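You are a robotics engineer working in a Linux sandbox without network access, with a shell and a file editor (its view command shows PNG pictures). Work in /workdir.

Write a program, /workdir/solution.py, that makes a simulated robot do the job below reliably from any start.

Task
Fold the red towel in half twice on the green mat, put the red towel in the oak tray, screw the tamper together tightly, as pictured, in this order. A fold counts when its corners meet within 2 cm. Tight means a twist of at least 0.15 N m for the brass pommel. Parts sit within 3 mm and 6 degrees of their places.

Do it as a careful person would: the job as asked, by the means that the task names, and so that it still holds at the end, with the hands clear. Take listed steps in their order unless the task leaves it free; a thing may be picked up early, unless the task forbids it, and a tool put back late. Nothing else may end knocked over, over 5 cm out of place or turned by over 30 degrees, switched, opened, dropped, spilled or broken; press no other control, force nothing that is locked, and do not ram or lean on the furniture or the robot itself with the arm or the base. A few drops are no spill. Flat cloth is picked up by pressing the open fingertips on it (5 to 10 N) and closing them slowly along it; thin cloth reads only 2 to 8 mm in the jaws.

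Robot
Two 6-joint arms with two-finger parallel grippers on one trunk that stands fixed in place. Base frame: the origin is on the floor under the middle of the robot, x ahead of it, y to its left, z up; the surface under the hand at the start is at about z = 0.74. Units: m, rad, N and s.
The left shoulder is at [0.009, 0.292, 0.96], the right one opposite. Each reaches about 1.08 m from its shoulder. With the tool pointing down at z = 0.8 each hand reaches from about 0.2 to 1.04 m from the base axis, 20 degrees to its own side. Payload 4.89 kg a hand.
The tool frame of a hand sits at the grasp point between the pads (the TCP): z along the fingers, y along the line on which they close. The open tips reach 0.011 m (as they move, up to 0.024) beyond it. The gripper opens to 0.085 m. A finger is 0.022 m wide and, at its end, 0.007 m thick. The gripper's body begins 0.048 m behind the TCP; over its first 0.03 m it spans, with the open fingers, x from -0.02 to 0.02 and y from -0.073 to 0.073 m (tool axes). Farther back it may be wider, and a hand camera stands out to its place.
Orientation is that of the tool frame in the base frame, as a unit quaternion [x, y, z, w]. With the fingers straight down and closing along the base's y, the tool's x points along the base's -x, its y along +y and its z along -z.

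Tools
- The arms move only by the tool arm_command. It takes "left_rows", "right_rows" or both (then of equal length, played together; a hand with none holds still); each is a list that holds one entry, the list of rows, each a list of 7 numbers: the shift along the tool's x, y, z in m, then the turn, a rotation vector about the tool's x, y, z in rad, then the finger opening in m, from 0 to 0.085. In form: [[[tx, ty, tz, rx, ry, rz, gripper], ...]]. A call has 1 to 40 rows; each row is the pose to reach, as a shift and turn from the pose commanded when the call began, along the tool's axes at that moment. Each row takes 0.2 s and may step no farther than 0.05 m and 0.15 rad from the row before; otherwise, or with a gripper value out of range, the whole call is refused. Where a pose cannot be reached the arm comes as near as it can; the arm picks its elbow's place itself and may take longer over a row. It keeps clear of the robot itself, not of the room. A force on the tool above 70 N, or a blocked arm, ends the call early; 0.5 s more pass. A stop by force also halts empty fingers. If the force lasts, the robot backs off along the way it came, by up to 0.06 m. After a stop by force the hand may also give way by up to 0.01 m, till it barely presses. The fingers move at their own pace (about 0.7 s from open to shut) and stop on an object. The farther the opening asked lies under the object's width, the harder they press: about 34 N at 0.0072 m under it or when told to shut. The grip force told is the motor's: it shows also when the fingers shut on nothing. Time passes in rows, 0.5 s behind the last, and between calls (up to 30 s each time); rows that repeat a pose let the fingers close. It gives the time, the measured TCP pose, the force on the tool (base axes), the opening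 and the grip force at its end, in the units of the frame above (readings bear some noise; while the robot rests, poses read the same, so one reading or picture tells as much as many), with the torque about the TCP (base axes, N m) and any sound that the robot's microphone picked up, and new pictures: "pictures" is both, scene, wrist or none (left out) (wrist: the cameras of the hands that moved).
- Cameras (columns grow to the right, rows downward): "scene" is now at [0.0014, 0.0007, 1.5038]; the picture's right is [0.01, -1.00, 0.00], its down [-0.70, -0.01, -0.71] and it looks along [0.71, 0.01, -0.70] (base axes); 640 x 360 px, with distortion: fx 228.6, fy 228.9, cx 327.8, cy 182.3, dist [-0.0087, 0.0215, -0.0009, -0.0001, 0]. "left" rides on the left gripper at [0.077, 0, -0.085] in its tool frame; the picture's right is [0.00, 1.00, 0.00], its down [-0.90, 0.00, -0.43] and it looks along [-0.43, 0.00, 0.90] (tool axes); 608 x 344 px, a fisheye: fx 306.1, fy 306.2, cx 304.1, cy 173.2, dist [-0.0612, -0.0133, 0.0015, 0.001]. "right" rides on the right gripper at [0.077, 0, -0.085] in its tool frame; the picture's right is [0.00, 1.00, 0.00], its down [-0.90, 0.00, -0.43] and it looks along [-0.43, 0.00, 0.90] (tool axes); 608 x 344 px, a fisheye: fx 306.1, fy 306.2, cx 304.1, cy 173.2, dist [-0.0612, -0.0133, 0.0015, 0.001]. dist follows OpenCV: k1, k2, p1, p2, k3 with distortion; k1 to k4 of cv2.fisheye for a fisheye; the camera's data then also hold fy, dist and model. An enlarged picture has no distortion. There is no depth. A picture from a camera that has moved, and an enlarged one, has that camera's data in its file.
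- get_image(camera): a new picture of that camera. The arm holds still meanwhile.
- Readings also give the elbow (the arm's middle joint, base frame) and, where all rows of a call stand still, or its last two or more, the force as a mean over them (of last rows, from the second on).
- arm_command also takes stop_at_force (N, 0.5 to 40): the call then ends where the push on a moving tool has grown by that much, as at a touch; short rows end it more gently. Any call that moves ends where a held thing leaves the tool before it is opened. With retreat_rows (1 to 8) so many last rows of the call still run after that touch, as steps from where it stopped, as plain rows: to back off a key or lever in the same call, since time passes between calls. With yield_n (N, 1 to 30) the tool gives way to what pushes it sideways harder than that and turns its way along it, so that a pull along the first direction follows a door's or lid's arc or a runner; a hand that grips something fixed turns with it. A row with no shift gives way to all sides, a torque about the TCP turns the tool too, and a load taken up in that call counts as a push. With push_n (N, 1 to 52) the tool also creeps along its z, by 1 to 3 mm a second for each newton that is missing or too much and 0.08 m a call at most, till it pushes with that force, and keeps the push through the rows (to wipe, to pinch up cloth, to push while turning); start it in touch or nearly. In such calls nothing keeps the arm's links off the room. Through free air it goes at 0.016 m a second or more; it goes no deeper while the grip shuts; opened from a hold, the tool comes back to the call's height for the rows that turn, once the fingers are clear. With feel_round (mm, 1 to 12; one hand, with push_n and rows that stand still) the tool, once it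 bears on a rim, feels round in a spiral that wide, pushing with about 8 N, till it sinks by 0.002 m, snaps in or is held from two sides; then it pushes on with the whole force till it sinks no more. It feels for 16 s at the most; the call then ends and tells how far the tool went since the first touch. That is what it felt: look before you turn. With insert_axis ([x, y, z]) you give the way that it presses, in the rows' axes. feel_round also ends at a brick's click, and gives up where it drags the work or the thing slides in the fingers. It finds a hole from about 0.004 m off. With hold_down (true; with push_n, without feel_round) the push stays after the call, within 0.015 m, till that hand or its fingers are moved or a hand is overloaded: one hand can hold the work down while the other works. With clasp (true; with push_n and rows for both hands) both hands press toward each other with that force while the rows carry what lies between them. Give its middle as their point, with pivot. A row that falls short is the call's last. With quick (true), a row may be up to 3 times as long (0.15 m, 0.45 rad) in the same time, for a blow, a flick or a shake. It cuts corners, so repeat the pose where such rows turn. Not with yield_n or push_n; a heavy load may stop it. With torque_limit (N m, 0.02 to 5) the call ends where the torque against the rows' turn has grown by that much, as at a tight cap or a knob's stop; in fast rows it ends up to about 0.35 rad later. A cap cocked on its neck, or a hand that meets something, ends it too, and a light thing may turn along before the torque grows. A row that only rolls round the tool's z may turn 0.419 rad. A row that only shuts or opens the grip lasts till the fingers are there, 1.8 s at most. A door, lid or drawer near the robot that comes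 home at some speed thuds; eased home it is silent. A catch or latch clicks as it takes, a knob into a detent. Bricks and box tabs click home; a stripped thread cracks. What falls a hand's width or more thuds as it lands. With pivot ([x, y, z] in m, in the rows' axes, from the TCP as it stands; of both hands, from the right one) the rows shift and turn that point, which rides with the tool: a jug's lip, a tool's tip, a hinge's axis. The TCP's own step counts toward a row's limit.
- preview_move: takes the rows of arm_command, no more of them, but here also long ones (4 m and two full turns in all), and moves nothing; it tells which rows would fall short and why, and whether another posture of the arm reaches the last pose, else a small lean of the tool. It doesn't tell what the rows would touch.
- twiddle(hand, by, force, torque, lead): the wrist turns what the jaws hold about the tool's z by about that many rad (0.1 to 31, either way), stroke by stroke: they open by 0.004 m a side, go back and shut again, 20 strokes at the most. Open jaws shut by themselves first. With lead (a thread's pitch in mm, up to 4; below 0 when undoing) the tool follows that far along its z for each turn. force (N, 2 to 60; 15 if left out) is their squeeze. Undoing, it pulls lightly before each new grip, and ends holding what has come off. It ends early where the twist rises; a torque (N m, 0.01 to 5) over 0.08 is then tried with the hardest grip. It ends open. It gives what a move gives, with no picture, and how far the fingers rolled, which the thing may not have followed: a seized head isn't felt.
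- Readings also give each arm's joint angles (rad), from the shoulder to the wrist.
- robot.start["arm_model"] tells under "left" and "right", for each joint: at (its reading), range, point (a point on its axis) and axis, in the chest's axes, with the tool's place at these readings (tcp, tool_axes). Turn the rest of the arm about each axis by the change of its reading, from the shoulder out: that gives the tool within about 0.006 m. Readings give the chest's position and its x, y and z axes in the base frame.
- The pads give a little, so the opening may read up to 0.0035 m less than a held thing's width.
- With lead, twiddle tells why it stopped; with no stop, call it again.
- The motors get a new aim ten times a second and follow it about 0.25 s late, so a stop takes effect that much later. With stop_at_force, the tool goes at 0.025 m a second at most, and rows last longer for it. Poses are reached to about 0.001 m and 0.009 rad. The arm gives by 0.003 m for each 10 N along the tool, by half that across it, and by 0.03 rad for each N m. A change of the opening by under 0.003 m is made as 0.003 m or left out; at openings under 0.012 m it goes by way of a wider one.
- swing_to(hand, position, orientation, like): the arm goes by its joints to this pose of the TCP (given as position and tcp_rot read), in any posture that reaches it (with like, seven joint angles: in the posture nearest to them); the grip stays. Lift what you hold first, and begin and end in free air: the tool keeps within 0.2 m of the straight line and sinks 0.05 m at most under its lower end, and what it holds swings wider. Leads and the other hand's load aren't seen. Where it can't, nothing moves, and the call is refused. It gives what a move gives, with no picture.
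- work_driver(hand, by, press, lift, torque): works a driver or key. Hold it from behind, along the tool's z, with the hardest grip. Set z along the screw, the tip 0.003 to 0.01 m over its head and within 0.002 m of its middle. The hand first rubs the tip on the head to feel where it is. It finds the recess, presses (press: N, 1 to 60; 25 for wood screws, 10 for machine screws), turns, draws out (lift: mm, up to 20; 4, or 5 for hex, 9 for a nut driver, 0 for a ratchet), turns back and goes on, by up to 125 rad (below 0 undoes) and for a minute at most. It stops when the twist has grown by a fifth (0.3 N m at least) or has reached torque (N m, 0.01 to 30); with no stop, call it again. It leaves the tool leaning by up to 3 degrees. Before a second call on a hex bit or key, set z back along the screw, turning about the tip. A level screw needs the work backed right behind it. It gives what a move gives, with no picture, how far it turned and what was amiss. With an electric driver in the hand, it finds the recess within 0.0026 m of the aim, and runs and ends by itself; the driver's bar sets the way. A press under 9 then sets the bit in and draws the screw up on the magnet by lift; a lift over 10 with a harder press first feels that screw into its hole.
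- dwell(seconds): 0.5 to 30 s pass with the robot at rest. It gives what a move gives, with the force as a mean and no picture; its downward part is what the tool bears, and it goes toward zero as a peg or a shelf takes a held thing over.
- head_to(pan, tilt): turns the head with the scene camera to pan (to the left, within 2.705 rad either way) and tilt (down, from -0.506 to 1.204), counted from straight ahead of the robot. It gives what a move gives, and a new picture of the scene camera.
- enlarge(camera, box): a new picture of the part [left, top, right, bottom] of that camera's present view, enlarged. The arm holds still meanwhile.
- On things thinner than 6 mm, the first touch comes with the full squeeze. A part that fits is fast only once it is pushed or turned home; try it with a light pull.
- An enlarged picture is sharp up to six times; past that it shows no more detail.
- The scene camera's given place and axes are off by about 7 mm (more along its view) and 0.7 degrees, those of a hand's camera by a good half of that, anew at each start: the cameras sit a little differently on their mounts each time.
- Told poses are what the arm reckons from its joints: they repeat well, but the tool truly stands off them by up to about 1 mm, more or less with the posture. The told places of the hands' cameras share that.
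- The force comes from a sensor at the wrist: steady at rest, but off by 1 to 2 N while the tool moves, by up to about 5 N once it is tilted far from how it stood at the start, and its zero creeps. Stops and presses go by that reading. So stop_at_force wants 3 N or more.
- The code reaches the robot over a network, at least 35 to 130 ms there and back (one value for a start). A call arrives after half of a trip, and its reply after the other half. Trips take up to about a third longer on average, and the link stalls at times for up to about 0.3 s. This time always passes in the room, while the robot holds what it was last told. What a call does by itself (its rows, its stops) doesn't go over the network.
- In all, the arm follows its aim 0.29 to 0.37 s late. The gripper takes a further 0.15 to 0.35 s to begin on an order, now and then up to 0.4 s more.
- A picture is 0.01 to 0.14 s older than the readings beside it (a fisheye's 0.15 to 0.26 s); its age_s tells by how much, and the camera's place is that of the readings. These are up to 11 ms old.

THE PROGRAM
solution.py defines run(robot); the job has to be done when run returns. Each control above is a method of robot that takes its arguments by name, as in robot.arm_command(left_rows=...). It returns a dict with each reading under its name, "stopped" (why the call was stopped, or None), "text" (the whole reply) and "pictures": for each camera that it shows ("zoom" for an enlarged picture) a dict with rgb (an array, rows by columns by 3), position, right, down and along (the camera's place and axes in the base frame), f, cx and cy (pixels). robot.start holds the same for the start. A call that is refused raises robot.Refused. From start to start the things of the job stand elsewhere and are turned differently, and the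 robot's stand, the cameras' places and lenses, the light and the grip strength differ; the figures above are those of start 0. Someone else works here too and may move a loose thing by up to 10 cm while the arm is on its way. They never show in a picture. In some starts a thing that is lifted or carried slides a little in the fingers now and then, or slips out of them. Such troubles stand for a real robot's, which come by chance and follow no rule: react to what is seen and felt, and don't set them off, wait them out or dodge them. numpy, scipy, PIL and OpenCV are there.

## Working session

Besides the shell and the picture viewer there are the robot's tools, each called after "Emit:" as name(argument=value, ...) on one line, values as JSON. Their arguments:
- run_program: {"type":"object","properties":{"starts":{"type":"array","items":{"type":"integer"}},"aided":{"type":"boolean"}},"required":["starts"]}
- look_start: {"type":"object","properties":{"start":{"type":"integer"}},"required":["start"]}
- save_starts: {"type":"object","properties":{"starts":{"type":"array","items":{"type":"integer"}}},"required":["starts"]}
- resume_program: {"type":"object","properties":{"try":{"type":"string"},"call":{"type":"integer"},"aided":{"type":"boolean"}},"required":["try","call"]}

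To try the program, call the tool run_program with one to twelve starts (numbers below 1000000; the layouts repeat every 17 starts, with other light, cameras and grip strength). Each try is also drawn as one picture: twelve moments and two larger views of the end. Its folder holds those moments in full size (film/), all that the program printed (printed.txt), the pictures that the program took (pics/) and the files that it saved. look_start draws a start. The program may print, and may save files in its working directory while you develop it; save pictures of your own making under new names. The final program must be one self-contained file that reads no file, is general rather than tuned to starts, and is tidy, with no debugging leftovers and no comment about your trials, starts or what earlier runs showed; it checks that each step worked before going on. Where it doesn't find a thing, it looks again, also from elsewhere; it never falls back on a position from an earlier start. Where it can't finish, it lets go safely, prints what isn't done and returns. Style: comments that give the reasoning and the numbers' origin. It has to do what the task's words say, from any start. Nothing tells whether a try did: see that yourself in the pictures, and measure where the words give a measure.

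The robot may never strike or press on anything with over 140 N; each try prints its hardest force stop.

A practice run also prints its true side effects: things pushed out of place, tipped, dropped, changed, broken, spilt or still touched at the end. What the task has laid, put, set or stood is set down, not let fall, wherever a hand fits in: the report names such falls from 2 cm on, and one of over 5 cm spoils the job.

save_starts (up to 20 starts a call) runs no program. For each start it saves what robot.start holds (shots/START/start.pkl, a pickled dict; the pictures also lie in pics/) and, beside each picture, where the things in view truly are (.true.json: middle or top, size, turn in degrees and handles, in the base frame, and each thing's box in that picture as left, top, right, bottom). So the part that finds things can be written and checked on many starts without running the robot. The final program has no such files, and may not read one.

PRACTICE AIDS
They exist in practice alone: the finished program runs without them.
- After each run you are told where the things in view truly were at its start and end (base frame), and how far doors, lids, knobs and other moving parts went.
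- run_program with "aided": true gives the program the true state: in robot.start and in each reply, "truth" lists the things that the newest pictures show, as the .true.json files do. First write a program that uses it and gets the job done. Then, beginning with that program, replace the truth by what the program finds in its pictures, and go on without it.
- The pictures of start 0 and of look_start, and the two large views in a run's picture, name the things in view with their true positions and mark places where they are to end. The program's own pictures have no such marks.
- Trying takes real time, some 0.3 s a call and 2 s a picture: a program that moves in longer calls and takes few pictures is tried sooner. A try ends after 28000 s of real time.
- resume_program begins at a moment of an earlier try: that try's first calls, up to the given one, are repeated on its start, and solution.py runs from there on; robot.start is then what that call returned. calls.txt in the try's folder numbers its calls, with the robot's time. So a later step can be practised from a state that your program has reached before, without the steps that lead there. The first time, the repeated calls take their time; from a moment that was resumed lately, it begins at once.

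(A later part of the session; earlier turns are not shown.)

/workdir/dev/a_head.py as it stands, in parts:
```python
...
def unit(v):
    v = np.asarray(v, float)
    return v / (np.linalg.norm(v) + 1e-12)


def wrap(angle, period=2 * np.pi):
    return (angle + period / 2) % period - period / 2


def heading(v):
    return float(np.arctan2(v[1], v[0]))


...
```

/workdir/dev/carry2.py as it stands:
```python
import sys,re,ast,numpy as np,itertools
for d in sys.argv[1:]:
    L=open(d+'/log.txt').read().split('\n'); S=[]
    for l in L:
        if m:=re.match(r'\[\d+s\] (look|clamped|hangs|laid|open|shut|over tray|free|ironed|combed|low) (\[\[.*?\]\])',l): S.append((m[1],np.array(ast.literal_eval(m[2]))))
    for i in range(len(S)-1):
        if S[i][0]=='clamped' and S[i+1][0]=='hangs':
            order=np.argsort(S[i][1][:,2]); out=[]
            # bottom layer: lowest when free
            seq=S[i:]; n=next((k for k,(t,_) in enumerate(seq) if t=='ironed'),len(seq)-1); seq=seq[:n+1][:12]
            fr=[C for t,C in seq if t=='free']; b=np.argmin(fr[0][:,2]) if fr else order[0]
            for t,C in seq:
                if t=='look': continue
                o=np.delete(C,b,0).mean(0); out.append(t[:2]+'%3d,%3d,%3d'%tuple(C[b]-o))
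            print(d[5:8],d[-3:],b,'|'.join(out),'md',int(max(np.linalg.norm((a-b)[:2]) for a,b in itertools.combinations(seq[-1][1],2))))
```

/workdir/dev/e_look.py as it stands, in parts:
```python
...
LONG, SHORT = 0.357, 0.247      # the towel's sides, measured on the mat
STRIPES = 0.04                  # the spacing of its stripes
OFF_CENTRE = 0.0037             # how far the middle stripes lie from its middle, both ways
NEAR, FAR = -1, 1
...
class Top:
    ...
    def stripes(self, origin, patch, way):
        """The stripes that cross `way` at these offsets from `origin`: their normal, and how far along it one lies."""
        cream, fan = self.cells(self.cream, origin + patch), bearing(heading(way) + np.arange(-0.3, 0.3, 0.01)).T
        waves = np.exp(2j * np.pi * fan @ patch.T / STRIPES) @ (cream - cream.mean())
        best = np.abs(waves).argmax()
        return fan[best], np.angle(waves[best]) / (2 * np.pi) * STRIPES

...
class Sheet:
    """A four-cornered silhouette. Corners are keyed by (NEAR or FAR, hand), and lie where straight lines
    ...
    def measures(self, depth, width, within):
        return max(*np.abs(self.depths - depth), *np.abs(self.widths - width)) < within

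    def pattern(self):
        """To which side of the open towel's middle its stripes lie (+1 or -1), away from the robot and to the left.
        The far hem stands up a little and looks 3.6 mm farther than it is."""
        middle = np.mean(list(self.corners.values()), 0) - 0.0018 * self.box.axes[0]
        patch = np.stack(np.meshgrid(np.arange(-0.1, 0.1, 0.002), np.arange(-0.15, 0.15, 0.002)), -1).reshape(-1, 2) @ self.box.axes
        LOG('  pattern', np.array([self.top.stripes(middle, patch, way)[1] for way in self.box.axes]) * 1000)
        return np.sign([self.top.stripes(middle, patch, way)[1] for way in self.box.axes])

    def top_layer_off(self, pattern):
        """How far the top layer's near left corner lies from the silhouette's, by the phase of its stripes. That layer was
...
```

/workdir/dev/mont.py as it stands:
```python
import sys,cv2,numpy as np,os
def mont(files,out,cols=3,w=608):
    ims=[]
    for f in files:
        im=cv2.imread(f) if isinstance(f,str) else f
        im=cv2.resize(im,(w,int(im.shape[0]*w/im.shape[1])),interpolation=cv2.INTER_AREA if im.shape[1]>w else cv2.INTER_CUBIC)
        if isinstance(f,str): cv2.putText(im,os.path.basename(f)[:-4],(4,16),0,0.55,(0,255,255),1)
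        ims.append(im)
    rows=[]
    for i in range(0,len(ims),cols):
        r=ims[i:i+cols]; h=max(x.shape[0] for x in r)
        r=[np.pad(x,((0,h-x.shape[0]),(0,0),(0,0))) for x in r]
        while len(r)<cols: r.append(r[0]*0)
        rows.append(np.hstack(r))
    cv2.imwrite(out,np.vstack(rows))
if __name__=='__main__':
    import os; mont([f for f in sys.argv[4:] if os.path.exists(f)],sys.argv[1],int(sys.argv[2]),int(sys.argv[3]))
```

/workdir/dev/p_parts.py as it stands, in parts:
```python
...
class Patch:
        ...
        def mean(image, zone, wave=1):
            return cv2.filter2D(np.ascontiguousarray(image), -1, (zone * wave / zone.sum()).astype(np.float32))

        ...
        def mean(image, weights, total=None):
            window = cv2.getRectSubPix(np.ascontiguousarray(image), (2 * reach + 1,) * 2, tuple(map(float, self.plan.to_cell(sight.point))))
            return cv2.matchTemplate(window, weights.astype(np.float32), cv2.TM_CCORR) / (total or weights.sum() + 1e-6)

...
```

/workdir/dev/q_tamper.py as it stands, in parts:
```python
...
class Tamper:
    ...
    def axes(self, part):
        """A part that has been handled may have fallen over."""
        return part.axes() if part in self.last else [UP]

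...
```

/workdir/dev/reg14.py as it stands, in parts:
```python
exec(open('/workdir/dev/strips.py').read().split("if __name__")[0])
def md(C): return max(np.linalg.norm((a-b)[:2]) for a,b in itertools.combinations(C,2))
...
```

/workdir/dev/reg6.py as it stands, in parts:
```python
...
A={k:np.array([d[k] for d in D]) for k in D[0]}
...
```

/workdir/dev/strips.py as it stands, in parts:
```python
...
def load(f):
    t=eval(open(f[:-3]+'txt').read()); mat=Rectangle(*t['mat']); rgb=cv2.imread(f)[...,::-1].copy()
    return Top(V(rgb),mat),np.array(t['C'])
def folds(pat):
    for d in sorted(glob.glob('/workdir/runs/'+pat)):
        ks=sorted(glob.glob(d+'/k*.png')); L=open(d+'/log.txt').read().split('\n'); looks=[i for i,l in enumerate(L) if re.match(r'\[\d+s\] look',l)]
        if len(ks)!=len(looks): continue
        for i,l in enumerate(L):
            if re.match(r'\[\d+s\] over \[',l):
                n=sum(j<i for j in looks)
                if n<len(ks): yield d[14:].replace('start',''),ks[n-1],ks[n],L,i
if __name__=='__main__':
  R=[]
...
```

```bash
cd /workdir/dev; for f in exp18.txt exp19.txt exp20.txt variants.txt; do echo "== $f"; cat $f | cut -c1-330; done; cd ..; python3 dev/carry2.py runs/08[0-6]_* | cut -c1-175
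```

```text
== exp18.txt
def pat2(cell,p,s0=0.015,s1=0.028,push=5):
    arms=cell.arms; rot=down(p.yaw,p.nod); h=p.hand
    P=lambda s,z: {h:p.over(p.edge+p.inward*s,z,0,rot)}
    arms.arrive(P(s0-0.004,0.05),settle=3)
    arms.follow(P(s0,0.02),P(s1,0.006),P(s1,0.002),step=0.004); TW(arms,'down')
    arms.play({h:[(arms.pos[h],arms.rot[h],0)]*4},push_n=push); TW(arms,'pressed')
    arms.follow(P(s1,0.06),settle=2); TW(arms,'up')
def run(robot):
    cell=from_log(robot,'066_start129'); sh=Sheet(look_down(cell))
    for k in range(2):
        p=Pinch(cell,'right',sh.tip(NEAR,'right'),-sh.box.axes[1]); LOG(p.yaw,p.nod,p.inward)
        pat2(cell,p); sh=Sheet(look_down(cell))
    p=Pinch(cell,'left',sh.tip(FAR,'left'),sh.box.axes[1]); LOG(p.yaw,p.nod,p.inward)
    pat2(cell,p); sh=Sheet(look_down(cell))
== exp19.txt
def which(robot,names):
    t=robot.start['clock']
    return min(names,key=lambda n:min(abs(float(l.split()[1])-t)+abs(int(l.split()[0])-names[n])*1000 for l in open(f'/workdir/runs/{n}/calls.txt') if l[0].isdigit()))
CASES=eval(open('/workdir/dev/cases.txt').read())
def run(robot):
    name=which(robot,CASES); cell=from_log(robot,name); arms,mat=cell.arms,cell.mat
    variants=eval(open('/workdir/dev/variants.txt').read()); VAR.update(variants[claim()%len(variants)]); LOG('VAR',name,VAR)
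    packet=Sheet(look_down(cell,-0.1))
    try:
        carry_to_tray(cell,packet,find_tray(cell)); check_in_tray(cell)
    except Mishap as m: LOG('MISHAP',m)
== exp20.txt
def run(robot):
    cell=Cell(robot); cell.survey(); arms,mat=cell.arms,cell.mat
    look_down(cell)
    for dx in (-0.03,-0.01,0.02):
      for dy in (-0.035,0,0.035):
        out=[]
        for yaw in (-0.2,-0.06,0.06,0.2):
            box=Rectangle(mat.point(dx,dy),[0.123,0.178],yaw); axes=box.axes
            far,near=(Tip(box.point(e*0.113,0),axes[1]) for e in (FAR,NEAR))
            left=Ridge(cell,'left',far,-axes[0],0.04); r=''
            for nod in max(left.nod-0.07,0)+np.arange(0,0.25,0.07):
                right=Ridge(cell,'right',near,-axes[0],0.04,nod)
                goal=[{p.hand:p.pose(l) for p in (left,right)} for l in (0.09,0)]
                r+='+' if np.isfinite(left.cost+right.cost) and arms.free(*goal) else '-'
            out.append(f'{left.nod:.2f}/{left.yaw:.2f} {r}')
        LOG('GRID',dx,dy,*out)
== variants.txt
[{'trace':1}]
080 173 1 cl  5, -1,-16|ha -6,  1,-15|la -2,  1,-16|op -8, -7,-23|sh  1, -4,-19|ov -3, -4,-18|la  0, -3,-18|op -7, -7,-23|fr-16,  2,-18|ir-17,  0,-17 md 20
080 175 2 cl  1,  6, -9|ha -8,  9, -9|la-15,  2,-19|op-14,  1,-19|sh-10,  2,-16|ov -5,  7, -8|la -3,  6,-10|op -7,  5,-11|fr  0,  6, -9|ir  0,  5, -8 md 9
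080 176 2 cl  3,  8, -7|ha -1,  8, -7|la -8, -5,-17|op -8,  0,-19|sh -7, -4,-19|ov  1,  9, -9|la -7, -7,-19|op -6, -5,-21|fr  2, -1,-22|ir  2,-19, -4 md 27
080 177 2 cl -8, -4,-10|ha-15, -5, -2|la-15,-17, -9|op-17,-16,-10|sh-14,-15, -9|ov-15, -4, -3|la-13, -4, -7|op-13, -5, -6|fr -8,  0,-10|ir -6, -1, -7 md 9
080 179 2 cl -2,  2,-15|ha-11,  2,-11|la -4,  5, -9|op -9,  6,-15|sh -3,  4,-11|ov-10,  1,-12|la -4,  3,-12|op-10,  4,-16|fr  1,  8,-12|ir  2,  7,-10 md 12
080 180 1 cl -3, -6, -1|ha -4, -6,  0|la -4, -6, -1|op -5, -6, -2|sh -3, -5,  0|ov -4, -5,  0|la -4, -6, -1|op -6, -6, -1|fr -6, -4, -6|ir -7, -4, -5 md 18
080 182 2 cl-10,  0, -7|ha-12,  0,  1|la-14, -5, -3|op-18, -7, -8|sh-12, -9, -4|ov-12,  0,  1|la-12,  0, -2|op-13,  4, -2|fr-11,  6, -7 md 29
080 184 1 cl  0, -6, -8|ha -7, -7, -7|la -2, -6, -6|op -7, -6,-12|sh -2, -5, -7|ov -7, -6, -8|la -4, -5, -8|op -9, -6,-14|fr -5, -2, -9|ir -3, -3, -7 md 9
081 186 1 cl  3,-14,-19|ha-10,-18,-16|la -6,-15,-18|op -5,-16,-21|sh -6,-16,-19|ov-13,-17,-16|la -8,-15,-18|op -7,-16,-20|fr -1, -2, -9|ir  0, -1, -9 md 14
081 187 2 cl  0,  0, -6|ha -4,  0, -5|la -8,-15,-12|op-11,-14,-17|sh -8,-14,-14|ov -4,  0, -6|la -8,-17,-14|op -8,-20,-16|fr -5,-14,-17|ir -3,-25, -6 md 27
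081 190 1 cl  3,  5, -8|ha -3,  4, -8|la -2,  5,-11|op  0,  4,-12|sh  0,  5,-12|ov -3,  5,-10|la -1,  5,-12|op  0,  4,-10|fr  1,  3, -3|ir  1,  3, -3 md 10
081 191 2 cl -5, -2,-10|ha-13, -5, -5|la-10,-23, -9|op-14,-24, -9|sh-13,-25, -8|ov-18, -8, -7|la-10, -3, -7|op-11, -3, -9|fr -2,  0, -8 md 7
081 192 2 cl  2,  3,-14|ha -7,  4,-12|la -9,  0,-18|op-12, -2,-21|sh -7,  0,-18|ov -6,  5,-12|la -6,  1,-17|op-11,  1,-21|fr  7,  7,-17|ir  9,  1,-12 md 11
081 193 1 cl  2,  3, -4|ha -1,  3, -4|la  0,  2, -4|op -9,  1,-13|sh  0,  6, -6|ov -1,  6, -5|la  1,  6, -5|op-10,  1,-14|fr  0,  6, -9|ir  0,  7, -8 md 32
081 195 1 cl  0, -3,-18|ha-10, -3,-14|la -2, -1,-14|op -2,  0,-17|sh -3, -2,-16|ov-10, -4,-16|la -7, -6,-19|op -7, -4,-19|fr  1,  1, -6|ir  2,  1, -6 md 7
083 187 2 cl  0,  1, -2|ha -1,  1, -1|la  0,  1, -2|op -2,  1, -2|sh  0,  1, -2|ov -1,  1, -1|la  0,  2, -1|op -2,  1, -3|fr -3,  1, -4 md 6
084 187 2 cl  6,  1, -7|ha  0,  1, -8|la  7, -2,-11|op 14, -4,-14|sh 12, -2,-14|ov  1,  0,-18|la  9, -3,-12|op 10, -2,-10|fr  4, -3, -7 md 7
085 187 2 cl  7,  2, -6|ha  0,  2, -9|la  3,  1, -8|op  4,  2,-11|sh  5,  3,-10|ov  2,  3,-10|la  0, -2,-12|op -1, -2,-15|fr  3,  0,-10 md 6
086 185 1 cl  6,-10, -3|ha  1, -9, -6|la  2,-10, -5|op -3, -9, -9|sh  2,-10, -5|ov  2,-10, -6|la  3,-10, -1|op  2, -9, -6|fr -6,-19, -6 md 32
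086 198 2 cl -3,  7,-16|ha-10,  7,-11|la -9,  6,-14|op-14,  4,-18|sh -7,  6,-14|ov-10,  8,-11|la -8,  7,-16|op -8,  2,-17|fr -3,  7,-15|ir  1,  4,-12 md 13
086 199 2 cl  4,  2,-12|ha -4,  2,-12|la -2,  1,-13|op -5,  6,-15|sh -2,  2,-14|ov -4,  2,-11|la -4, -2,-13|op -7,  0,-18|fr  0,  6,-12|ir  2,  5, -9 md 12
086 200 1 cl  9,  5,-18|ha -5,  5,-19|la  2,  2,-23|op  1,  5,-26|sh  4,  4,-25|ov -4,  7,-20|la -3, -4,-23|op -5, -1,-29|fr  6, 11,-10|ir  7, 11, -9 md 25
086 201 2 cl  0,  1, -4|ha -2,  0, -2|la -1,  0, -4|op -2,  1, -7|sh  0,  0, -5|ov  0,  0, -4|la -3,  0, -7|op -4, -1,-10|fr -5,  0, -4|ir -5,  1, -4 md 21
086 202 2 cl -1,  7, -8|ha -9,  5, -9|la -3,  7, -6|op -6,  8,-11|sh -2,  6,-10|ov -8,  4,-11|la-10, -7,-15|op-11, -3,-18|fr  0,  4,-10|ir  2,  4,-10 md 9
086 203 1 cl -7, -7,-17|ha-16, -6,-10|la-12, -5,-11|op-11, -6, -9|sh-11, -6,-11|ov-15, -4, -8|la-13,-11,-10|op-14, -9,-12|fr -7, -6,-12|ir -7, -5,-12 md 15
086 204 3 cl  6, -4, -6|ha  1, -4,-10|la -1,-10,-13|op -2, -9,-15|sh -1,-11,-14|ov  0, -3, -8|la -2, -4, -8|op  0, -5,-11|fr  0, -4, -6|ir  1, -4, -8 md 11
086 210 2 cl  2,  0,-17|ha -8, -1,-15|la  1,  6,-11|op -3,  6,-18|sh  0,  3,-14|ov -7,  0,-16|la -6, -9,-16|op -9, -5,-24|fr  3,  2,-13 md 11
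```

```bash
cd /workdir/dev; cat > droop.py <<'E'
import re,sys,ast,glob,numpy as np,itertools
for d in sorted(sum([glob.glob('/workdir/runs/'+p+'_*') for p in sys.argv[1:]],[])):
    try: L=open(d+'/log.txt').read().split('\n')
    except: continue
    st=None
    for l in L:
        m=re.match(r'\[\d+s\] ([a-zA-Z ]+) (\[\[.*?\]\])',l)
        if m:
            tag,C=m[1],np.array(ast.literal_eval(m[2]))
            if st: st['T'].append((tag,C[st['ids']]))
        if m2:=re.match(r'\s+sheet (\S+) box (\[.*?\]) (\S+) d (\[.*?\]) w (\[.*?\]) (\[.*?\]) (\d+) (\[.*?\]) (\d+) (\[.*?\]) (\d+) (\[.*?\]) (\d+)$',l):
            sh=dict(p=np.array([ast.literal_eval(m2[2*k+6]) for k in range(4)]),b=[int(m2[2*k+7]) for k in range(4)],C=C)
        if m3:=re.match(r'\s+ridges (.*)',l):
            ids=[int(np.linalg.norm(C[:,:2]-p,axis=1).argmin()) for p in sh['p']]
            st=dict(ids=ids,s0=sh,T=[])
        if st and (l.startswith('MISHAP') or (m and tag=='END')):
            looks=[C for t,C in st['T'] if t=='look']; cl=[C for t,C in st['T'] if t=='clamped']; la=[C for t,C in st['T'] if t=='laid']
            I=lambda a:('%3d'*len(a))%tuple(a)
            if len(looks)>=2:
                print(d[14:].replace('start','').ljust(8),'face %2d'%(2*(ids[0]%2)-1),'b',I(st['s0']['b']),'| z0',I(st['s0']['C'][ids,2]-743),'| strip',I(looks[0][:,2]-743),'| pk',I(looks[1][:,2]-743),
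                  *(('| cl',I(cl[1][:,2]-cl[1][:,2].max()),'| end',I(looks[-1][:,2]-747),'off',I(np.linalg.norm(looks[-1][:,:2]-np.median(looks[-1][:,:2],0),axis=1))) if len(cl)>1 and len(looks)>2 else ()))
            st=None
E
python3 droop.py 074 080 081 086 087
```

```text
074_160  face  1 b   5  3  3  3 | z0  14  0  1 12 | strip  12-12 -4-13 | pk  -5 20 -9-14 | cl  -4 -2  0-18 | end   0  9  0  0 off   7  8 13  5
074_161  face  1 b   6  2  0  5 | z0   0  8 12 13 | strip -10-14  6-16 | pk   8 10  1-18 | cl -11  0-13-24 | end  11 11  6  0 off   4  4  3  7
074_163  face -1 b   3  6 10  3 | z0   0  5  2 11 | strip  -3-10 -2-16 | pk   6  8 -6-16 | cl  -6  0-25-31 | end   0 -3  0 10 off   6 69  7 16
074_164  face  1 b   4  4  5  6 | z0   1  0  0 12 | strip  -2 -3 -7-16 | pk   1  4 -5-14 | cl   0 -3-12-23 | end   8  9  0  0 off   7 12  6 30
074_165  face  1 b   6  3  0  3 | z0  10  0 10 16 | strip  15 -8 -1-19 | pk -11 12-11-18 | cl -10  0-10-20 | end   0 18  1  0 off   3  5  2  4
074_166  face -1 b   4  2  3  1 | z0   0  0 17 12 | strip  -3 -4 13-14 | pk  11 11 10-14 | cl   0  0 -2-16 | end   9 10  8  0 off   2  5  4  5
074_167  face -1 b   5  0  9  3 | z0   0  0  3 11 | strip  -8 -9 -5-16 | pk   9 10 -5-16 | cl   0  0-14-28 | end  11 11  1  0 off   0  3  2  3
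074_169  face -1 b   0  7  1  2 | z0   0  0  7  1 | strip  -2 -4 -6-12 | pk   3  4  0 -7 | cl  -7  0 -5-17 | end   7  7  4  0 off   3 10  5  6
074_171  face -1 b   6  7  3  6 | z0   0  3  9  1 | strip  -3 -8  0-12 | pk   6 12  2-10 | cl  -2  0 -6-25 | end  10 17  9  0 off   2  6  1  3
074_172  face  1 b   8  6  1  5 | z0   0  0  4 17 | strip  -3 -2-18-26 | pk   6 -1-12-24 | cl   0-10-13-35 | end   9  8  0  0 off   8  3 11 62
080_173  face  1 b   7  2  6  3 | z0   4  8  3 19 | strip  -1-10  1-18 | pk  17 20 -5-26 | cl  -2  0 -5-19 | end  22 22  7  0 off   5  3  5 16
080_175  face -1 b   3  1  1  3 | z0   0  2 19  0 | strip  -2 -5 15 -6 | pk   7 10 10 -5 | cl  -4  0 -4-12 | end  11 13 12  4 off   3  5  3  3
080_176  face -1 b   3  5  7  4 | z0   6  0  6  1 | strip   3 -3  6  5 | pk   3 10  6  3 | cl   0  0 -4 -9 | end   3  6  5  0 off   5  1 11 15
080_177  face -1 b   3  1  8  3 | z0   0  3  1  0 | strip  -6 -7 -5 -9 | pk   5  7 -8-14 | cl  -7  0-16-18 | end   9 11  2  0 off   3  4  5  5
080_178  face -1 b   4  1  9  1 | z0   0  1  1  0 | strip -12-13 -1 -4 | pk  13 10 -1 -2
080_179  face -1 b   3  5  3  2 | z0   4  3 14 10 | strip   1 -1 10-16 | pk  10 14  9-15 | cl   0  0 -3-16 | end  10 14  8  0 off   2  7  2  5
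080_180  face  1 b   1  1  4  4 | z0   0  1  5  1 | strip  -4 -5 -1 -5 | pk  -2 11 -6 -9 | cl   0  0 -1 -2 | end   4 11  2  0 off   2 14  3  4
080_181  face -1 b   2  7  2  2 | z0  13  0 13 10 | strip  23  9  8-14 | pk  -7 -2 -2-14
080_182  face -1 b   3  3  4  5 | z0   0  0 10  0 | strip   6  6  3 -6 | pk   5  3-10-17 | cl   0 -4-10-12 | end  15  5  2  0 off   4 24  2  6
080_183  face -1 b   3  5 10  1 | z0   4  0  4  6 | strip   2 -2  3-16 | pk   5  2 -6-15
080_184  face  1 b  10  2  3  1 | z0   6  5 11  7 | strip   2-15  1-19 | pk   0 15 -1-14 | cl -12  0-11-16 | end   7 16  8  3 off   1  7  2  3
081_186  face  1 b   3  3  5  8 | z0   6  5  7 13 | strip   4-11 -3-16 | pk  -2 11 -4-16 | cl  -8  0-17-28 | end   8 13  6  0 off   2 12  2  1
081_187  face -1 b   2  3  0  5 | z0   4  0 15  2 | strip   0 -5 12 -7 | pk  10 11  8 -4 | cl  -6  0-11-12 | end   6  9  3  0 off   3  2  2 24
081_190  face  1 b   0  1  0  1 | z0   0  0  0  1 | strip  -5 -9-11 -7 | pk  -3  5 -3 -3 | cl  -3  0 -7-12 | end   2  8  1  0 off   3  7  2  3
081_191  face -1 b   3  4  0  3 | z0   0  3  9  5 | strip  -4 -6  6-15 | pk   7  8  0-13 | cl   0  0 -5-12 | end  10 11  4  0 off   3  2  4  2
081_192  face -1 b   3  1  0  5 | z0   0 15 15  0 | strip  -8-12 10 -4 | pk  13 14  5 -3 | cl  -4  0-18-22 | end  14 16  6  0 off   1  4  2  8
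081_193  face  1 b   2  3  2  3 | z0   0  4  6 22 | strip  -5 -3  1-18 | pk  -3  2  7-16 | cl   0 -1 -4 -6 | end   6  9  9  0 off  11  7 20  7
081_195  face  1 b   1  2  6  1 | z0   0  0  5  9 | strip  -8-10 -3 -9 | pk  -1  4 -8-11 | cl  -2  0 -8-22 | end   7 10  1  0 off   5  1  0  0
086_185  face  1 b   6  3  2  2 | z0  15  0  0 16 | strip  13 -5 -5-13 | pk  -6 -1-12-22 | cl  -3 -2  0 -5 | end   3  6 13  1 off   8 18  9 14
086_197  face -1 b   5  7  2  9 | z0  10  5 17  3 | strip  24 11 13-13 | pk  13  9 14-13
086_197  face -1 b   2  0  7  5 | z0   2 11  0 10 | strip   3 -7 -7-16 | pk  -3  7-11-15
086_198  face -1 b   4  3  9  0 | z0  -2 18  1  0 | strip  -1-16 -2 -9 | pk  12 23 -2 -7 | cl   0 -4-21-25 | end  12 23  2  0 off   8  8  2  2
086_199  face -1 b   4  2  9  2 | z0   0  0  5  0 | strip -10-12 -3 -6 | pk  10  8 -4 -8 | cl  -3  0-14-18 | end  14 12  1  0 off   1  8  1  3
086_200  face  1 b   0  4  3  8 | z0   0  0  5 12 | strip  -5 -5  6 -4 | pk   8  5  5 -2 | cl   0 -3 -6-21 | end  12  7  8  0 off   1 19  5  7
086_201  face -1 b   4  2  4  6 | z0   0  0 19  0 | strip  -4 -8 13-13 | pk  10  8  8-10
086_201  face -1 b   2  3  2  6 | z0   0  0 16  0 | strip  -3  4 12 -7 | pk  13  7  7 -6 | cl   0 -5 -3 -7 | end  13  6  6  4 off   4 16  5  2
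086_202  face -1 b   4  8  7  3 | z0   0  2  2  5 | strip  -7 -7 -3-16 | pk  11 11 -2-14 | cl  -1  0-11-12 | end  14 15  2  0 off   3  4  5  3
086_203  face  1 b   5  2  2  5 | z0   0 15  9  8 | strip -15-12 -2-17 | pk   4  7 -4-19 | cl   0 -3-11-22 | end  17 14  8  1 off   3 10  3  5
086_204  face  1 b   7  1  6 10 | z0   7  4  0  1 | strip  -1 -9 -5  2 | pk   1 15 -1 -1 | cl -10  0 -9-13 | end   9 17  3  1 off   3  8  2  4
086_205  face -1 b   5  5  2  0 | z0   0  0  9 13 | strip   1 14 11-15 | pk   0-13  3-12
086_210  face -1 b   4  8  4  3 | z0   0  7 16  5 | strip  -2  0 10-11 | pk   8 11  8-10 | cl   0 -1 -2-18 | end  13 17  9  0 off   3  9  2  2
087_207  face  1 b   7  5  3  8 | z0   0  0  8  1 | strip  -5 -8  0 -3 | pk  13 13  3 -3 | cl   0  0-12-19 | end  17 14  7  0 off   2  2  4 22
087_209  face  1 b   2  4  4  0 | z0   0 10  4 13 | strip  -6-14  0 -8 | pk  -3  4 -2 -8 | cl  -7  0-12-21 | end   5 11  4  0 off   5  0  5  0
087_211  face -1 b   6  2  9  2 | z0   0  5  5  1 | strip  -3-12 -4 -7 | pk  12 12 -5 -8 | cl  -1  0 -1 -2 | end  14 13  2  0 off   7  7 11 11
087_211  face  1 b   3  2  0  6 | z0   5  0  6  4 | strip  -4-10  2 -9 | pk   4  5  1-11 | cl  -1 -2  0 -1 | end   6  5  9  0 off   6 16  6 10
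087_212  face  1 b   1  3  8  1 | z0   0  0  0 12 | strip   1  0 -7-15 | pk  -5 -4-21-28
087_212  face -1 b   4  2  7  0 | z0  14  1  0  0 | strip  11 -7-11-12 | pk  -3  6-10-12 | cl  -5  0 -4 -8 | end   2  9  1  0 off   1  2  5  2
087_213  face -1 b   3 12  3  3 | z0   0  0 13  7 | strip  -6  1  7-13 | pk   7  4  7 -6 | cl   0  0 -4-19 | end  11  9 10  0 off   2 10  2  7
087_214  face  1 b   0  3  3  3 | z0   0  0  9  2 | strip  -1  0 -5 -5 | pk  -5 -2-13-10 | cl  -4  0 -6-14 | end   6  4  4  2 off   8 13  3  3
087_216  face -1 b   0  5  9  2 | z0   0  0  0 11 | strip   0 -2 -4-13 | pk   9  9 -5-10 | cl  -1  0-15-18 | end   9 10  0  0 off   2  2  4  1
087_221  face -1 b   2  1  1  3 | z0   0  0  8  6 | strip  -6 -8  2-11 | pk   3  4  0 -9 | cl   0  0  0 -9 | end   4  5  1  0 off   6  5  5  2
087_222  face  1 b   2  5  3  7 | z0   3  3  0 16 | strip   2 -2-12-12 | pk   0  8-11-11
087_223  face -1 b   4  4  1  2 | z0   0  1 14  0 | strip -10-11  8 -8 | pk   9 10  4 -5 | cl   0  0 -7-20 | end  10 11  7  0 off   1  4  1  2
```

```bash
cd /workdir; for d in runs/0[4-8]*; do if grep -q "^VAR" $d/log.txt 2>/dev/null; then echo "$(grep -h '^VAR' $d/log.txt | sed -E "s/'(lay|out)': \[[^]]*\]//g" | cut -c1-150)"; python3 dev/carry2.py $d | cut -c1-190; grep -h MISHAP $d/log.txt | head -1; fi; done 2>/dev/null | tail -70
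```

```text
VAR {'bite': 0.038}
VAR {'bite': 0.028}
VAR {'bite': 0.038}
VAR {'bite': 0.038}
VAR {'bite': 0.038}
VAR {'bite': 0.038}
VAR {'bite': 0.028}
VAR {'bite': 0.028}
VAR {'bite': 0.038}
VAR {'bite': 0.028}
MISHAP the towel's hems were not caught
VAR {'bite': 0.038}
VAR {'bite': 0.038}
VAR 069_start148 {'bite': 0.036, 'inset': 0.048}
VAR 069_start148 {'bite': 0.036, 'inset': 0.04}
VAR 063_start6 {'bite': 0.036, 'inset': 0.048}
VAR 074_start164 {'bite': 0.036, 'depth': 0.024, 'aside': 0.008, 'inset': 0.044, 'pic': 1}
MISHAP a hand was stopped while it carried the towel
VAR 074_start164 {'bite': 0.036, 'aside': (0, 0.008), 'inset': 0.044, 'trace': 1}
VAR 074_start164 {'bite': 0.036, 'aside': (0.012, 0.012), 'inset': 0.044}
077 164 1 cl -4,-12,-21|ha-16,-12,-12|la-11,-12,-17|op -9,-13,-15|sh -7,-13,-15|ov-13,-11,-11|la -9,-12,-14|op-10,-12,-15|fr -4, -3, -9 md 19
VAR 074_start164 {'bite': 0.036, 'aside': (0, 0.008), 'inset': 0.044}
078 164 1 cl -5,-11,-18|ha-16,-11, -9|la-12,-10,-15|op-12,-12,-12|sh-10,-10,-15|ov-15, -9,-11|la-11,-10,-15|op-10,-11,-12|fr -5, -3, -9 md 20
VAR 074_start164 {'bite': 0.036, 'aside': (0, 0.008), 'inset': 0.036}
079 164 1 cl -4, -3, -4|ha -5, -3,  0|la -5, -3, -1|op-10, -5, -9|sh -3, -3, -2|ov -5, -3, -1|la -4, -2, -2|op-10, -5, -8|fr -5, -2, -7 md 19
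VAR 081_start187 {'bite': 0.036, 'aside': 0.02, 'inset': 0.022, 'trace': 2}
083 187 2 cl  0,  1, -2|ha -1,  1, -1|la  0,  1, -2|op -2,  1, -2|sh  0,  1, -2|ov -1,  1, -1|la  0,  2, -1|op -2,  1, -3|fr -3,  1, -4 md 6
MISHAP the towel does not lie folded in the tray
VAR 081_start187 {'bite': 0.036, 'inset': 0.038, , 'landed': (-0.063, 0.011, 0.85, -0.009, 0.35), , 'trace': 1}
084 187 2 cl  6,  1, -7|ha  0,  1, -8|la  7, -2,-11|op 14, -4,-14|sh 12, -2,-14|ov  1,  0,-18|la  9, -3,-12|op 10, -2,-10|fr  4, -3, -7 md 7
VAR 081_start187 {'bite': 0.036, 'inset': 0.038, , , 'trace': 1}
085 187 2 cl  7,  2, -6|ha  0,  2, -9|la  3,  1, -8|op  4,  2,-11|sh  5,  3,-10|ov  2,  3,-10|la  0, -2,-12|op -1, -2,-15|fr  3,  0,-10 md 6
```

```bash
cd /workdir/runs; grep -n -B4 "MISHAP the towel does not lie folded" 08[3-7]_*/log.txt 080_*/log.txt 081_*/log.txt | grep -E "sheet" | cut -c1-200; ls 083_*/*_w.jpg; python3 ../dev/mont.py /tmp/m.jpg 4 390 087_start211/d016_w.jpg 087_start211/d021_w.jpg $(ls 083_*/*_w.jpg | tail -1) 087_start221/$(ls 087_start221 | grep _w.jpg | tail -1)
```

```text
083_start187/log.txt-34-  sheet 0.193 box [193, 101] -0.04 d [207, 221] w [105, 108] [688, 365] 4 [673, 261] 25 [896, 358] 27 [894, 250] 39
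086_start185/log.txt-77-  sheet 0.258 box [200, 123] 0.15 d [193, 204] w [115, 119] [638, 380] 8 [650, 265] 6 [828, 415] 7 [853, 297] 14
086_start210/log.txt-123-  sheet 0.214 box [195, 116] -0.1 d [197, 194] w [90, 114] [760, 414] 8 [766, 323] 7 [957, 399] 4 [957, 285] 14
087_start211/log.txt-99-  sheet 0.267 box [200, 135] -0.1 d [201, 164] w [128, 126] [611, 401] 14 [627, 273] 0 [811, 379] 7 [790, 255] 1
080_start182/log.txt-149-  sheet 0.276 box [195, 143] 0.06 d [178, 201] w [129, 118] [628, 356] 0 [622, 227] 10 [805, 378] 1 [821, 261] 4
081_start191/log.txt-91-  sheet 0.254 box [202, 126] 0.05 d [191, 205] w [120, 112] [761, 364] 10 [766, 244] 8 [952, 360] 2 [971, 249] 17
081_start193/log.txt-73-  sheet 0.266 box [190, 145] -0.05 d [182, 173] w [148, 124] [763, 430] 12 [774, 281] 0 [944, 406] 2 [948, 282] 2
083_start187/d022_w.jpg
```

View /tmp/m.jpg

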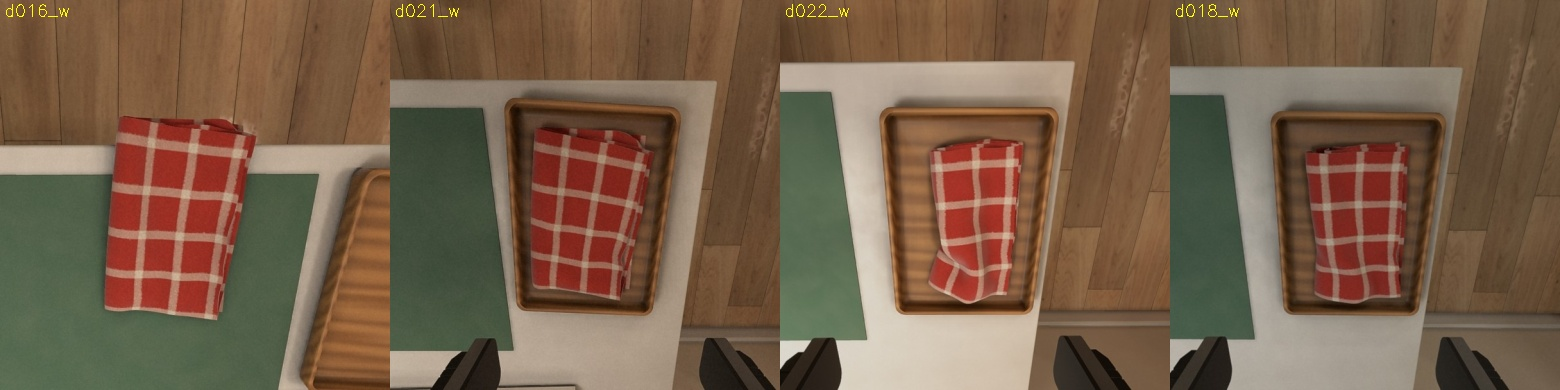

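```bash
cd /workdir/dev; cat > reg17.py <<'E'
exec(open('/workdir/dev/strips.py').read().split("if __name__")[0])
import pickle
def md(C): return max(np.linalg.norm((a-b)[:2]) for a,b in itertools.combinations(C,2))
def topcorner(p,pattern,lo=0.02,hi=0.1):
    inward=np.array([[1],[-1]])*p.box.axes
    patch=np.stack(np.meshgrid(*[np.arange(lo,hi,0.001)]*2),-1).reshape(-1,2)@inward
    normals,found=zip(*(p.top.stripes(p.corners[NEAR,'left'],patch,w) for w in inward))
    due=np.array([LONG,SHORT])/2+OFF_CENTRE*pattern[::-1]
    return p.corners[NEAR,'left']+np.linalg.solve(normals,wrap(found-due-0.004,STRIPES)+0.004),np.array(normals)
D=[]
for pat in ('067_*','069_*','074_*','080_*','081_*','086_*','087_*'):
  for name,k1,k2,L,i in folds(pat):
    top,C1=load(k1); s=Sheet(top); t2,C2=load(k2); p=Sheet(t2)
    if not s.measures(LONG/2,SHORT,0.015) or not p.measures(LONG/2,SHORT/2,0.015) or np.ptp(s.depths)>0.008: continue
    ks=sorted(glob.glob(os.path.dirname(k1)+'/k*.png')); t0,C0=load(ks[ks.index(k1)-1]); s0=Sheet(t0)
    ids=[int(np.linalg.norm(C0[:,:2]-q,axis=1).argmin()) for q in s0.corners.values()]
    pt=np.array({0:(1,-1),1:(1,1),2:(-1,1),3:(-1,-1)}[ids[0]])
    K=p.corners; ax=unit(K[FAR,'right']-K[NEAR,'right']); axes=np.array([ax,[-ax[1],ax[0]]]); o=K[NEAR,'right']
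    T,n=topcorner(p,pt); T2,_=topcorner(p,pt,0.012,0.066); P=(C2[ids,:2]-o)@axes.T*1000; Tl=(T-o)@axes.T*1000; T2l=(T2-o)@axes.T*1000
    O=(t2.outline-T)@axes.T*1000
    px=-O[(O[:,1]>-35)&(O[:,1]<5)&(O[:,0]<30),0].min(); py=O[(O[:,0]>-5)&(O[:,0]<35)&(O[:,1]>-30),1].max()
    Kl=lambda k:(K[k]-o)@axes.T*1000
    # strip: its top layer's stripes
    sa=s.box.axes; g=np.stack(np.meshgrid(np.arange(.02,.1,.001),np.arange(-.1,.1,.002)),-1).reshape(-1,2)@sa; m=(s.corners[NEAR,'left']+s.corners[NEAR,'right'])/2
    nx,fx=top.stripes(m,g,sa[0]); ny,fy=top.stripes(m,g,sa[1])
    D.append(dict(name=name,md=md(C2)*1000,face=pt.prod(),P=P,Tx=Tl[0],Ty=Tl[1]-124,T2x=T2l[0],T2y=T2l[1]-124,eTx=(P[1]-Tl)[0],eTy=(P[1]-Tl)[1],px=px,py=py,b=p.blunt[NEAR,'left']*1000,
       Sx=Kl((NEAR,'left'))[0],Sy=Kl((NEAR,'left'))[1]-124,Fx=Kl((FAR,'left'))[0]-180,Fy=Kl((FAR,'left'))[1]-124,Rx=Kl((FAR,'right'))[0]-180,
       nx=(n[0]@axes[1])*100,ny=(n[1]@axes[0])*100,off=p.top_layer_off(pt)*1000,sw=s.widths[0]*1000-250,sdd=(s.depths[0]-s.depths[1])*1000,sd=s.depths.mean()*1000-180,
       sfx=wrap(fx-LONG/2+OFF_CENTRE*pt[1],STRIPES)*1000,sfy=wrap(fy-OFF_CENTRE*pt[0],STRIPES)*1000,snx=(nx@sa[1])*100,sny=(ny@sa[0])*100,sbl=s.blunt[NEAR,'left']*1000,sbr=s.blunt[NEAR,'right']*1000,
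       cx=((K[NEAR,'left']-s.corners[NEAR,'left'])@sa[0])*1000,cr=((K[NEAR,'right']-s.corners[NEAR,'left'])@sa[1])*1000+124,rot=(heading(ax)-s.box.yaw)*100,b0=s0.blunt[NEAR,'right']*1000))
pickle.dump(D,open('/tmp/D17.pkl','wb'))
E
python3 reg17.py; cat > reg18.py <<'E'
import pickle,numpy as np,itertools
D=pickle.load(open('/tmp/D17.pkl','rb')); A={k:np.array([d[k] for d in D]) for k in D[0]}
P=A['P']; print(len(D),'top corner error',A['eTx'].mean().round(1),A['eTx'].std().round(1),A['eTy'].mean().round(1),A['eTy'].std().round(1))
pre=[k for k in D[0] if k not in ('name','md','P','eTx','eTy')]
def loo(fs,y):
    X=np.column_stack([A[f] for f in fs]+[np.ones(len(y))]); H=X@np.linalg.pinv(X); r=(y-H@y)/(1-np.diag(H)+1e-9)
    return np.sqrt(np.mean(r**2)).round(2),np.linalg.lstsq(X,y,rcond=None)[0].round(2),y-r
pred={}
for (i,j,nm) in ((1,3,'L1-L4'),(1,2,'L1-L3'),(0,3,'L2-L4'),(0,2,'L2-L3'),(1,0,'L1-L2'),(2,3,'L3-L4')):
  for c in (0,1):
    y=P[:,i,c]-P[:,j,c]; fs=[]; out=f'{nm} {"xy"[c]} mean {y.mean():.1f} sd {y.std():.1f}'
    for n in range(3):
        fs.append(min((f for f in pre if f not in fs),key=lambda f:loo(fs+[f],y)[0])); out+=f' | {fs[-1]} {loo(fs,y)[0]}'
    print(out,loo(fs,y)[1]); pred[nm,c]=loo(fs,y)[2]
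pm=np.max([np.hypot(pred[n,0],pred[n,1]) for n,c in pred if c==0],0)
for k in np.argsort(A['md']): print(A['name'][k].ljust(8),'md %2.0f pred %2.0f off %2.0f b %2.0f'%(A['md'][k],pm[k],A['off'][k],A['b'][k]),*['%s %3.0f'%(f,A[f][k]) for f in 'px py Tx Ty T2x T2y Sx Sy'.split()]) if A['md'][k]>14 else None
print(np.corrcoef([A['md'],pm,A['off'],A['b']])[0].round(2))
E
python3 reg18.py
```

```text
64 top corner error 3.0 3.4 -2.9 3.4
L1-L4 x mean 0.3 sd 7.1 | nx 5.14 | px 4.66 | Ty 4.5 [-0.47  0.68  0.33 -3.45]
L1-L4 y mean -1.7 sd 11.3 | T2y 6.87 | face 5.48 | cr 4.55 [1.19 5.54 0.75 4.93]
L1-L3 x mean 2.7 sd 7.4 | T2x 5.17 | Fx 5.05 | T2y 4.8 [ 0.73 -0.47  0.44  0.93]
L1-L3 y mean 0.0 sd 8.2 | T2y 5.79 | cr 5.19 | Sx 4.9 [0.97 0.82 0.37 5.1 ]
L2-L4 x mean -3.7 sd 5.7 | ny 4.74 | snx 4.38 | cx 4.14 [-0.64  1.41  0.32 -7.02]
L2-L4 y mean -0.8 sd 7.8 | T2y 6.03 | cx 5.37 | face 4.87 [0.66 0.69 2.81 0.68]
L2-L3 x mean -1.2 sd 6.9 | Sx 5.77 | cr 5.44 | Sy 5.14 [ 0.85  0.6   0.53 -0.99]
L2-L3 y mean 0.9 sd 8.2 | cx 6.06 | sfy 5.66 | T2y 4.95 [ 0.69 -1.44  0.53 -0.96]
L1-L2 x mean 3.9 sd 5.9 | px 4.53 | Sy 4.27 | b0 4.12 [ 1.06 -0.47  0.49 -2.92]
L1-L2 y mean -0.9 sd 7.3 | sfy 5.51 | py 4.6 | b 4.3 [ 1.36 -0.62  0.43 -1.07]
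L3-L4 x mean -2.5 sd 4.7 | face 4.43 | sfy 3.9 | sfx 3.85 [-2.72  0.88  0.61 -0.32]
L3-L4 y mean -1.7 sd 6.3 | face 4.56 | sfy 3.35 | Ty 3.28 [2.95 1.16 0.16 1.29]
087_207  md 14 pred 11 off  9 b  8 px   8 py  -3 Tx  11 Ty   0 T2x  15 T2y   1 Sx   5 Sy  -4
086_203  md 14 pred  9 off 10 b  2 px   3 py  -3 Tx  10 Ty  -0 T2x  12 T2y   1 Sx  10 Sy  -6
086_202  md 14 pred  8 off  5 b 12 px   5 py   2 Tx   3 Ty  -7 T2x   5 T2y  -6 Sx  -2 Sy   2
067_136  md 15 pred 15 off  9 b  8 px  11 py  -6 Tx  11 Ty   2 T2x  12 T2y   2 Sx   2 Sy  -1
081_186  md 15 pred 10 off  9 b  8 px   5 py  -3 Tx   9 Ty  -3 T2x  10 T2y  -1 Sx   5 Sy  -8
086_210  md 15 pred 15 off  7 b  9 px   6 py   4 Tx   1 Ty  -8 T2x   2 T2y -10 Sx  -7 Sy   2
069_138  md 15 pred 14 off  7 b 10 px   6 py   9 Tx   5 Ty -10 T2x   5 T2y -10 Sx   0 Sy   1
087_213  md 15 pred 17 off  7 b  7 px  -1 py   7 Tx  -5 Ty -11 T2x  -4 T2y -11 Sx  -4 Sy  -2
067_133  md 15 pred 11 off  7 b 12 px   8 py   8 Tx   6 Ty  -3 T2x   9 T2y  -2 Sx  -2 Sy   6
080_176  md 15 pred 20 off 10 b 15 px   8 py   5 Tx  -3 Ty  -8 T2x  -2 T2y  -8 Sx -16 Sy   1
074_169  md 16 pred 19 off 11 b  7 px   4 py   9 Tx   6 Ty -12 T2x   7 T2y -12 Sx   4 Sy   3
086_204  md 16 pred 12 off  8 b 11 px   8 py   1 Tx   3 Ty  -3 T2x   6 T2y  -2 Sx  -7 Sy  -5
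067_145  md 16 pred 10 off  5 b  6 px   2 py  -4 Tx   3 Ty  -2 T2x   3 T2y  -1 Sx   3 Sy  -1
086_199  md 16 pred 19 off  7 b  5 px  -0 py  10 Tx  -5 Ty -13 T2x  -4 T2y -13 Sx  -5 Sy  -3
087_211  md 16 pred 10 off  8 b 13 px  10 py   6 Tx   3 Ty  -4 T2x   4 T2y  -3 Sx  -8 Sy   2
086_201  md 16 pred 18 off 14 b 10 px   2 py  14 Tx   5 Ty -11 T2x   7 T2y  -9 Sx   6 Sy   7
080_180  md 16 pred 17 off  9 b 14 px   9 py  -5 Tx   8 Ty   0 T2x  12 T2y   1 Sx  -2 Sy  -1
074_163  md 17 pred 12 off  3 b  3 px   1 py   3 Tx  -3 Ty  -8 T2x  -3 T2y  -8 Sx  -4 Sy  -5
080_178  md 18 pred 19 off 12 b  9 px   1 py   9 Tx   1 Ty -13 T2x   2 T2y -13 Sx   2 Sy   2
086_198  md 18 pred 13 off  9 b  5 px  11 py   2 Tx   7 Ty  -5 T2x   9 T2y  -4 Sx  -5 Sy  -4
086_201  md 18 pred 10 off  3 b  8 px   8 py   2 Tx   7 Ty   1 T2x   9 T2y   2 Sx   1 Sy   5
069_154  md 18 pred 18 off 11 b 11 px   6 py   8 Tx   7 Ty -11 T2x   9 T2y -13 Sx   2 Sy   4
087_214  md 18 pred 17 off  8 b 10 px   6 py  -5 Tx   4 Ty  -2 T2x   7 T2y  -4 Sx  -3 Sy  -6
067_141  md 19 pred 15 off  3 b  6 px   2 py  -2 Tx   3 Ty  -1 T2x   4 T2y   0 Sx   2 Sy   1
086_197  md 19 pred 18 off 13 b 12 px  -1 py   9 Tx  -2 Ty -10 T2x  -1 T2y -10 Sx   1 Sy   4
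080_183  md 19 pred 21 off 15 b  8 px   1 py  11 Tx   5 Ty -13 T2x   7 T2y -11 Sx   8 Sy   4
074_160  md 20 pred 13 off  4 b 11 px   4 py  -5 Tx  11 Ty   2 T2x  15 T2y   2 Sx  11 Sy   5
069_151  md 20 pred 21 off  7 b  8 px   2 py  -7 Tx  10 Ty   4 T2x  13 T2y   4 Sx  11 Sy   4
086_197  md 21 pred 18 off 13 b 13 px  17 py   7 Tx  19 Ty  -6 T2x  26 T2y  -6 Sx   4 Sy   3
074_164  md 22 pred 16 off 11 b 15 px  13 py  -5 Tx  12 Ty   2 T2x  16 T2y   2 Sx  -1 Sy   1
087_222  md 23 pred 18 off 14 b 19 px  16 py   4 Tx   8 Ty  -0 T2x  11 T2y  -5 Sx -10 Sy   7
086_200  md 24 pred 16 off 13 b  6 px   2 py  14 Tx   1 Ty -14 T2x   3 T2y -14 Sx  -1 Sy   3
080_182  md 24 pred  4 off  6 b  6 px   2 py  -1 Tx   4 Ty   1 T2x   2 T2y   2 Sx   4 Sy   2
087_211  md 25 pred 20 off  9 b 15 px  13 py   1 Tx  14 Ty   7 T2x  16 T2y   7 Sx   1 Sy   8
080_181  md 25 pred 20 off 17 b 13 px  -1 py  12 Tx  -3 Ty -14 T2x  -1 T2y -12 Sx  -0 Sy   5
086_185  md 26 pred 21 off  7 b 16 px   8 py  -8 Tx  11 Ty   5 T2x  15 T2y   5 Sx   2 Sy   4
087_212  md 27 pred 18 off 11 b  8 px   6 py  -8 Tx  21 Ty   6 T2x  23 T2y   6 Sx  19 Sy  -1
081_193  md 34 pred 25 off 15 b 23 px   7 py  15 Tx  -4 Ty -10 T2x  -6 T2y  -9 Sx -14 Sy   8
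[1.   0.72 0.63 0.61]
```

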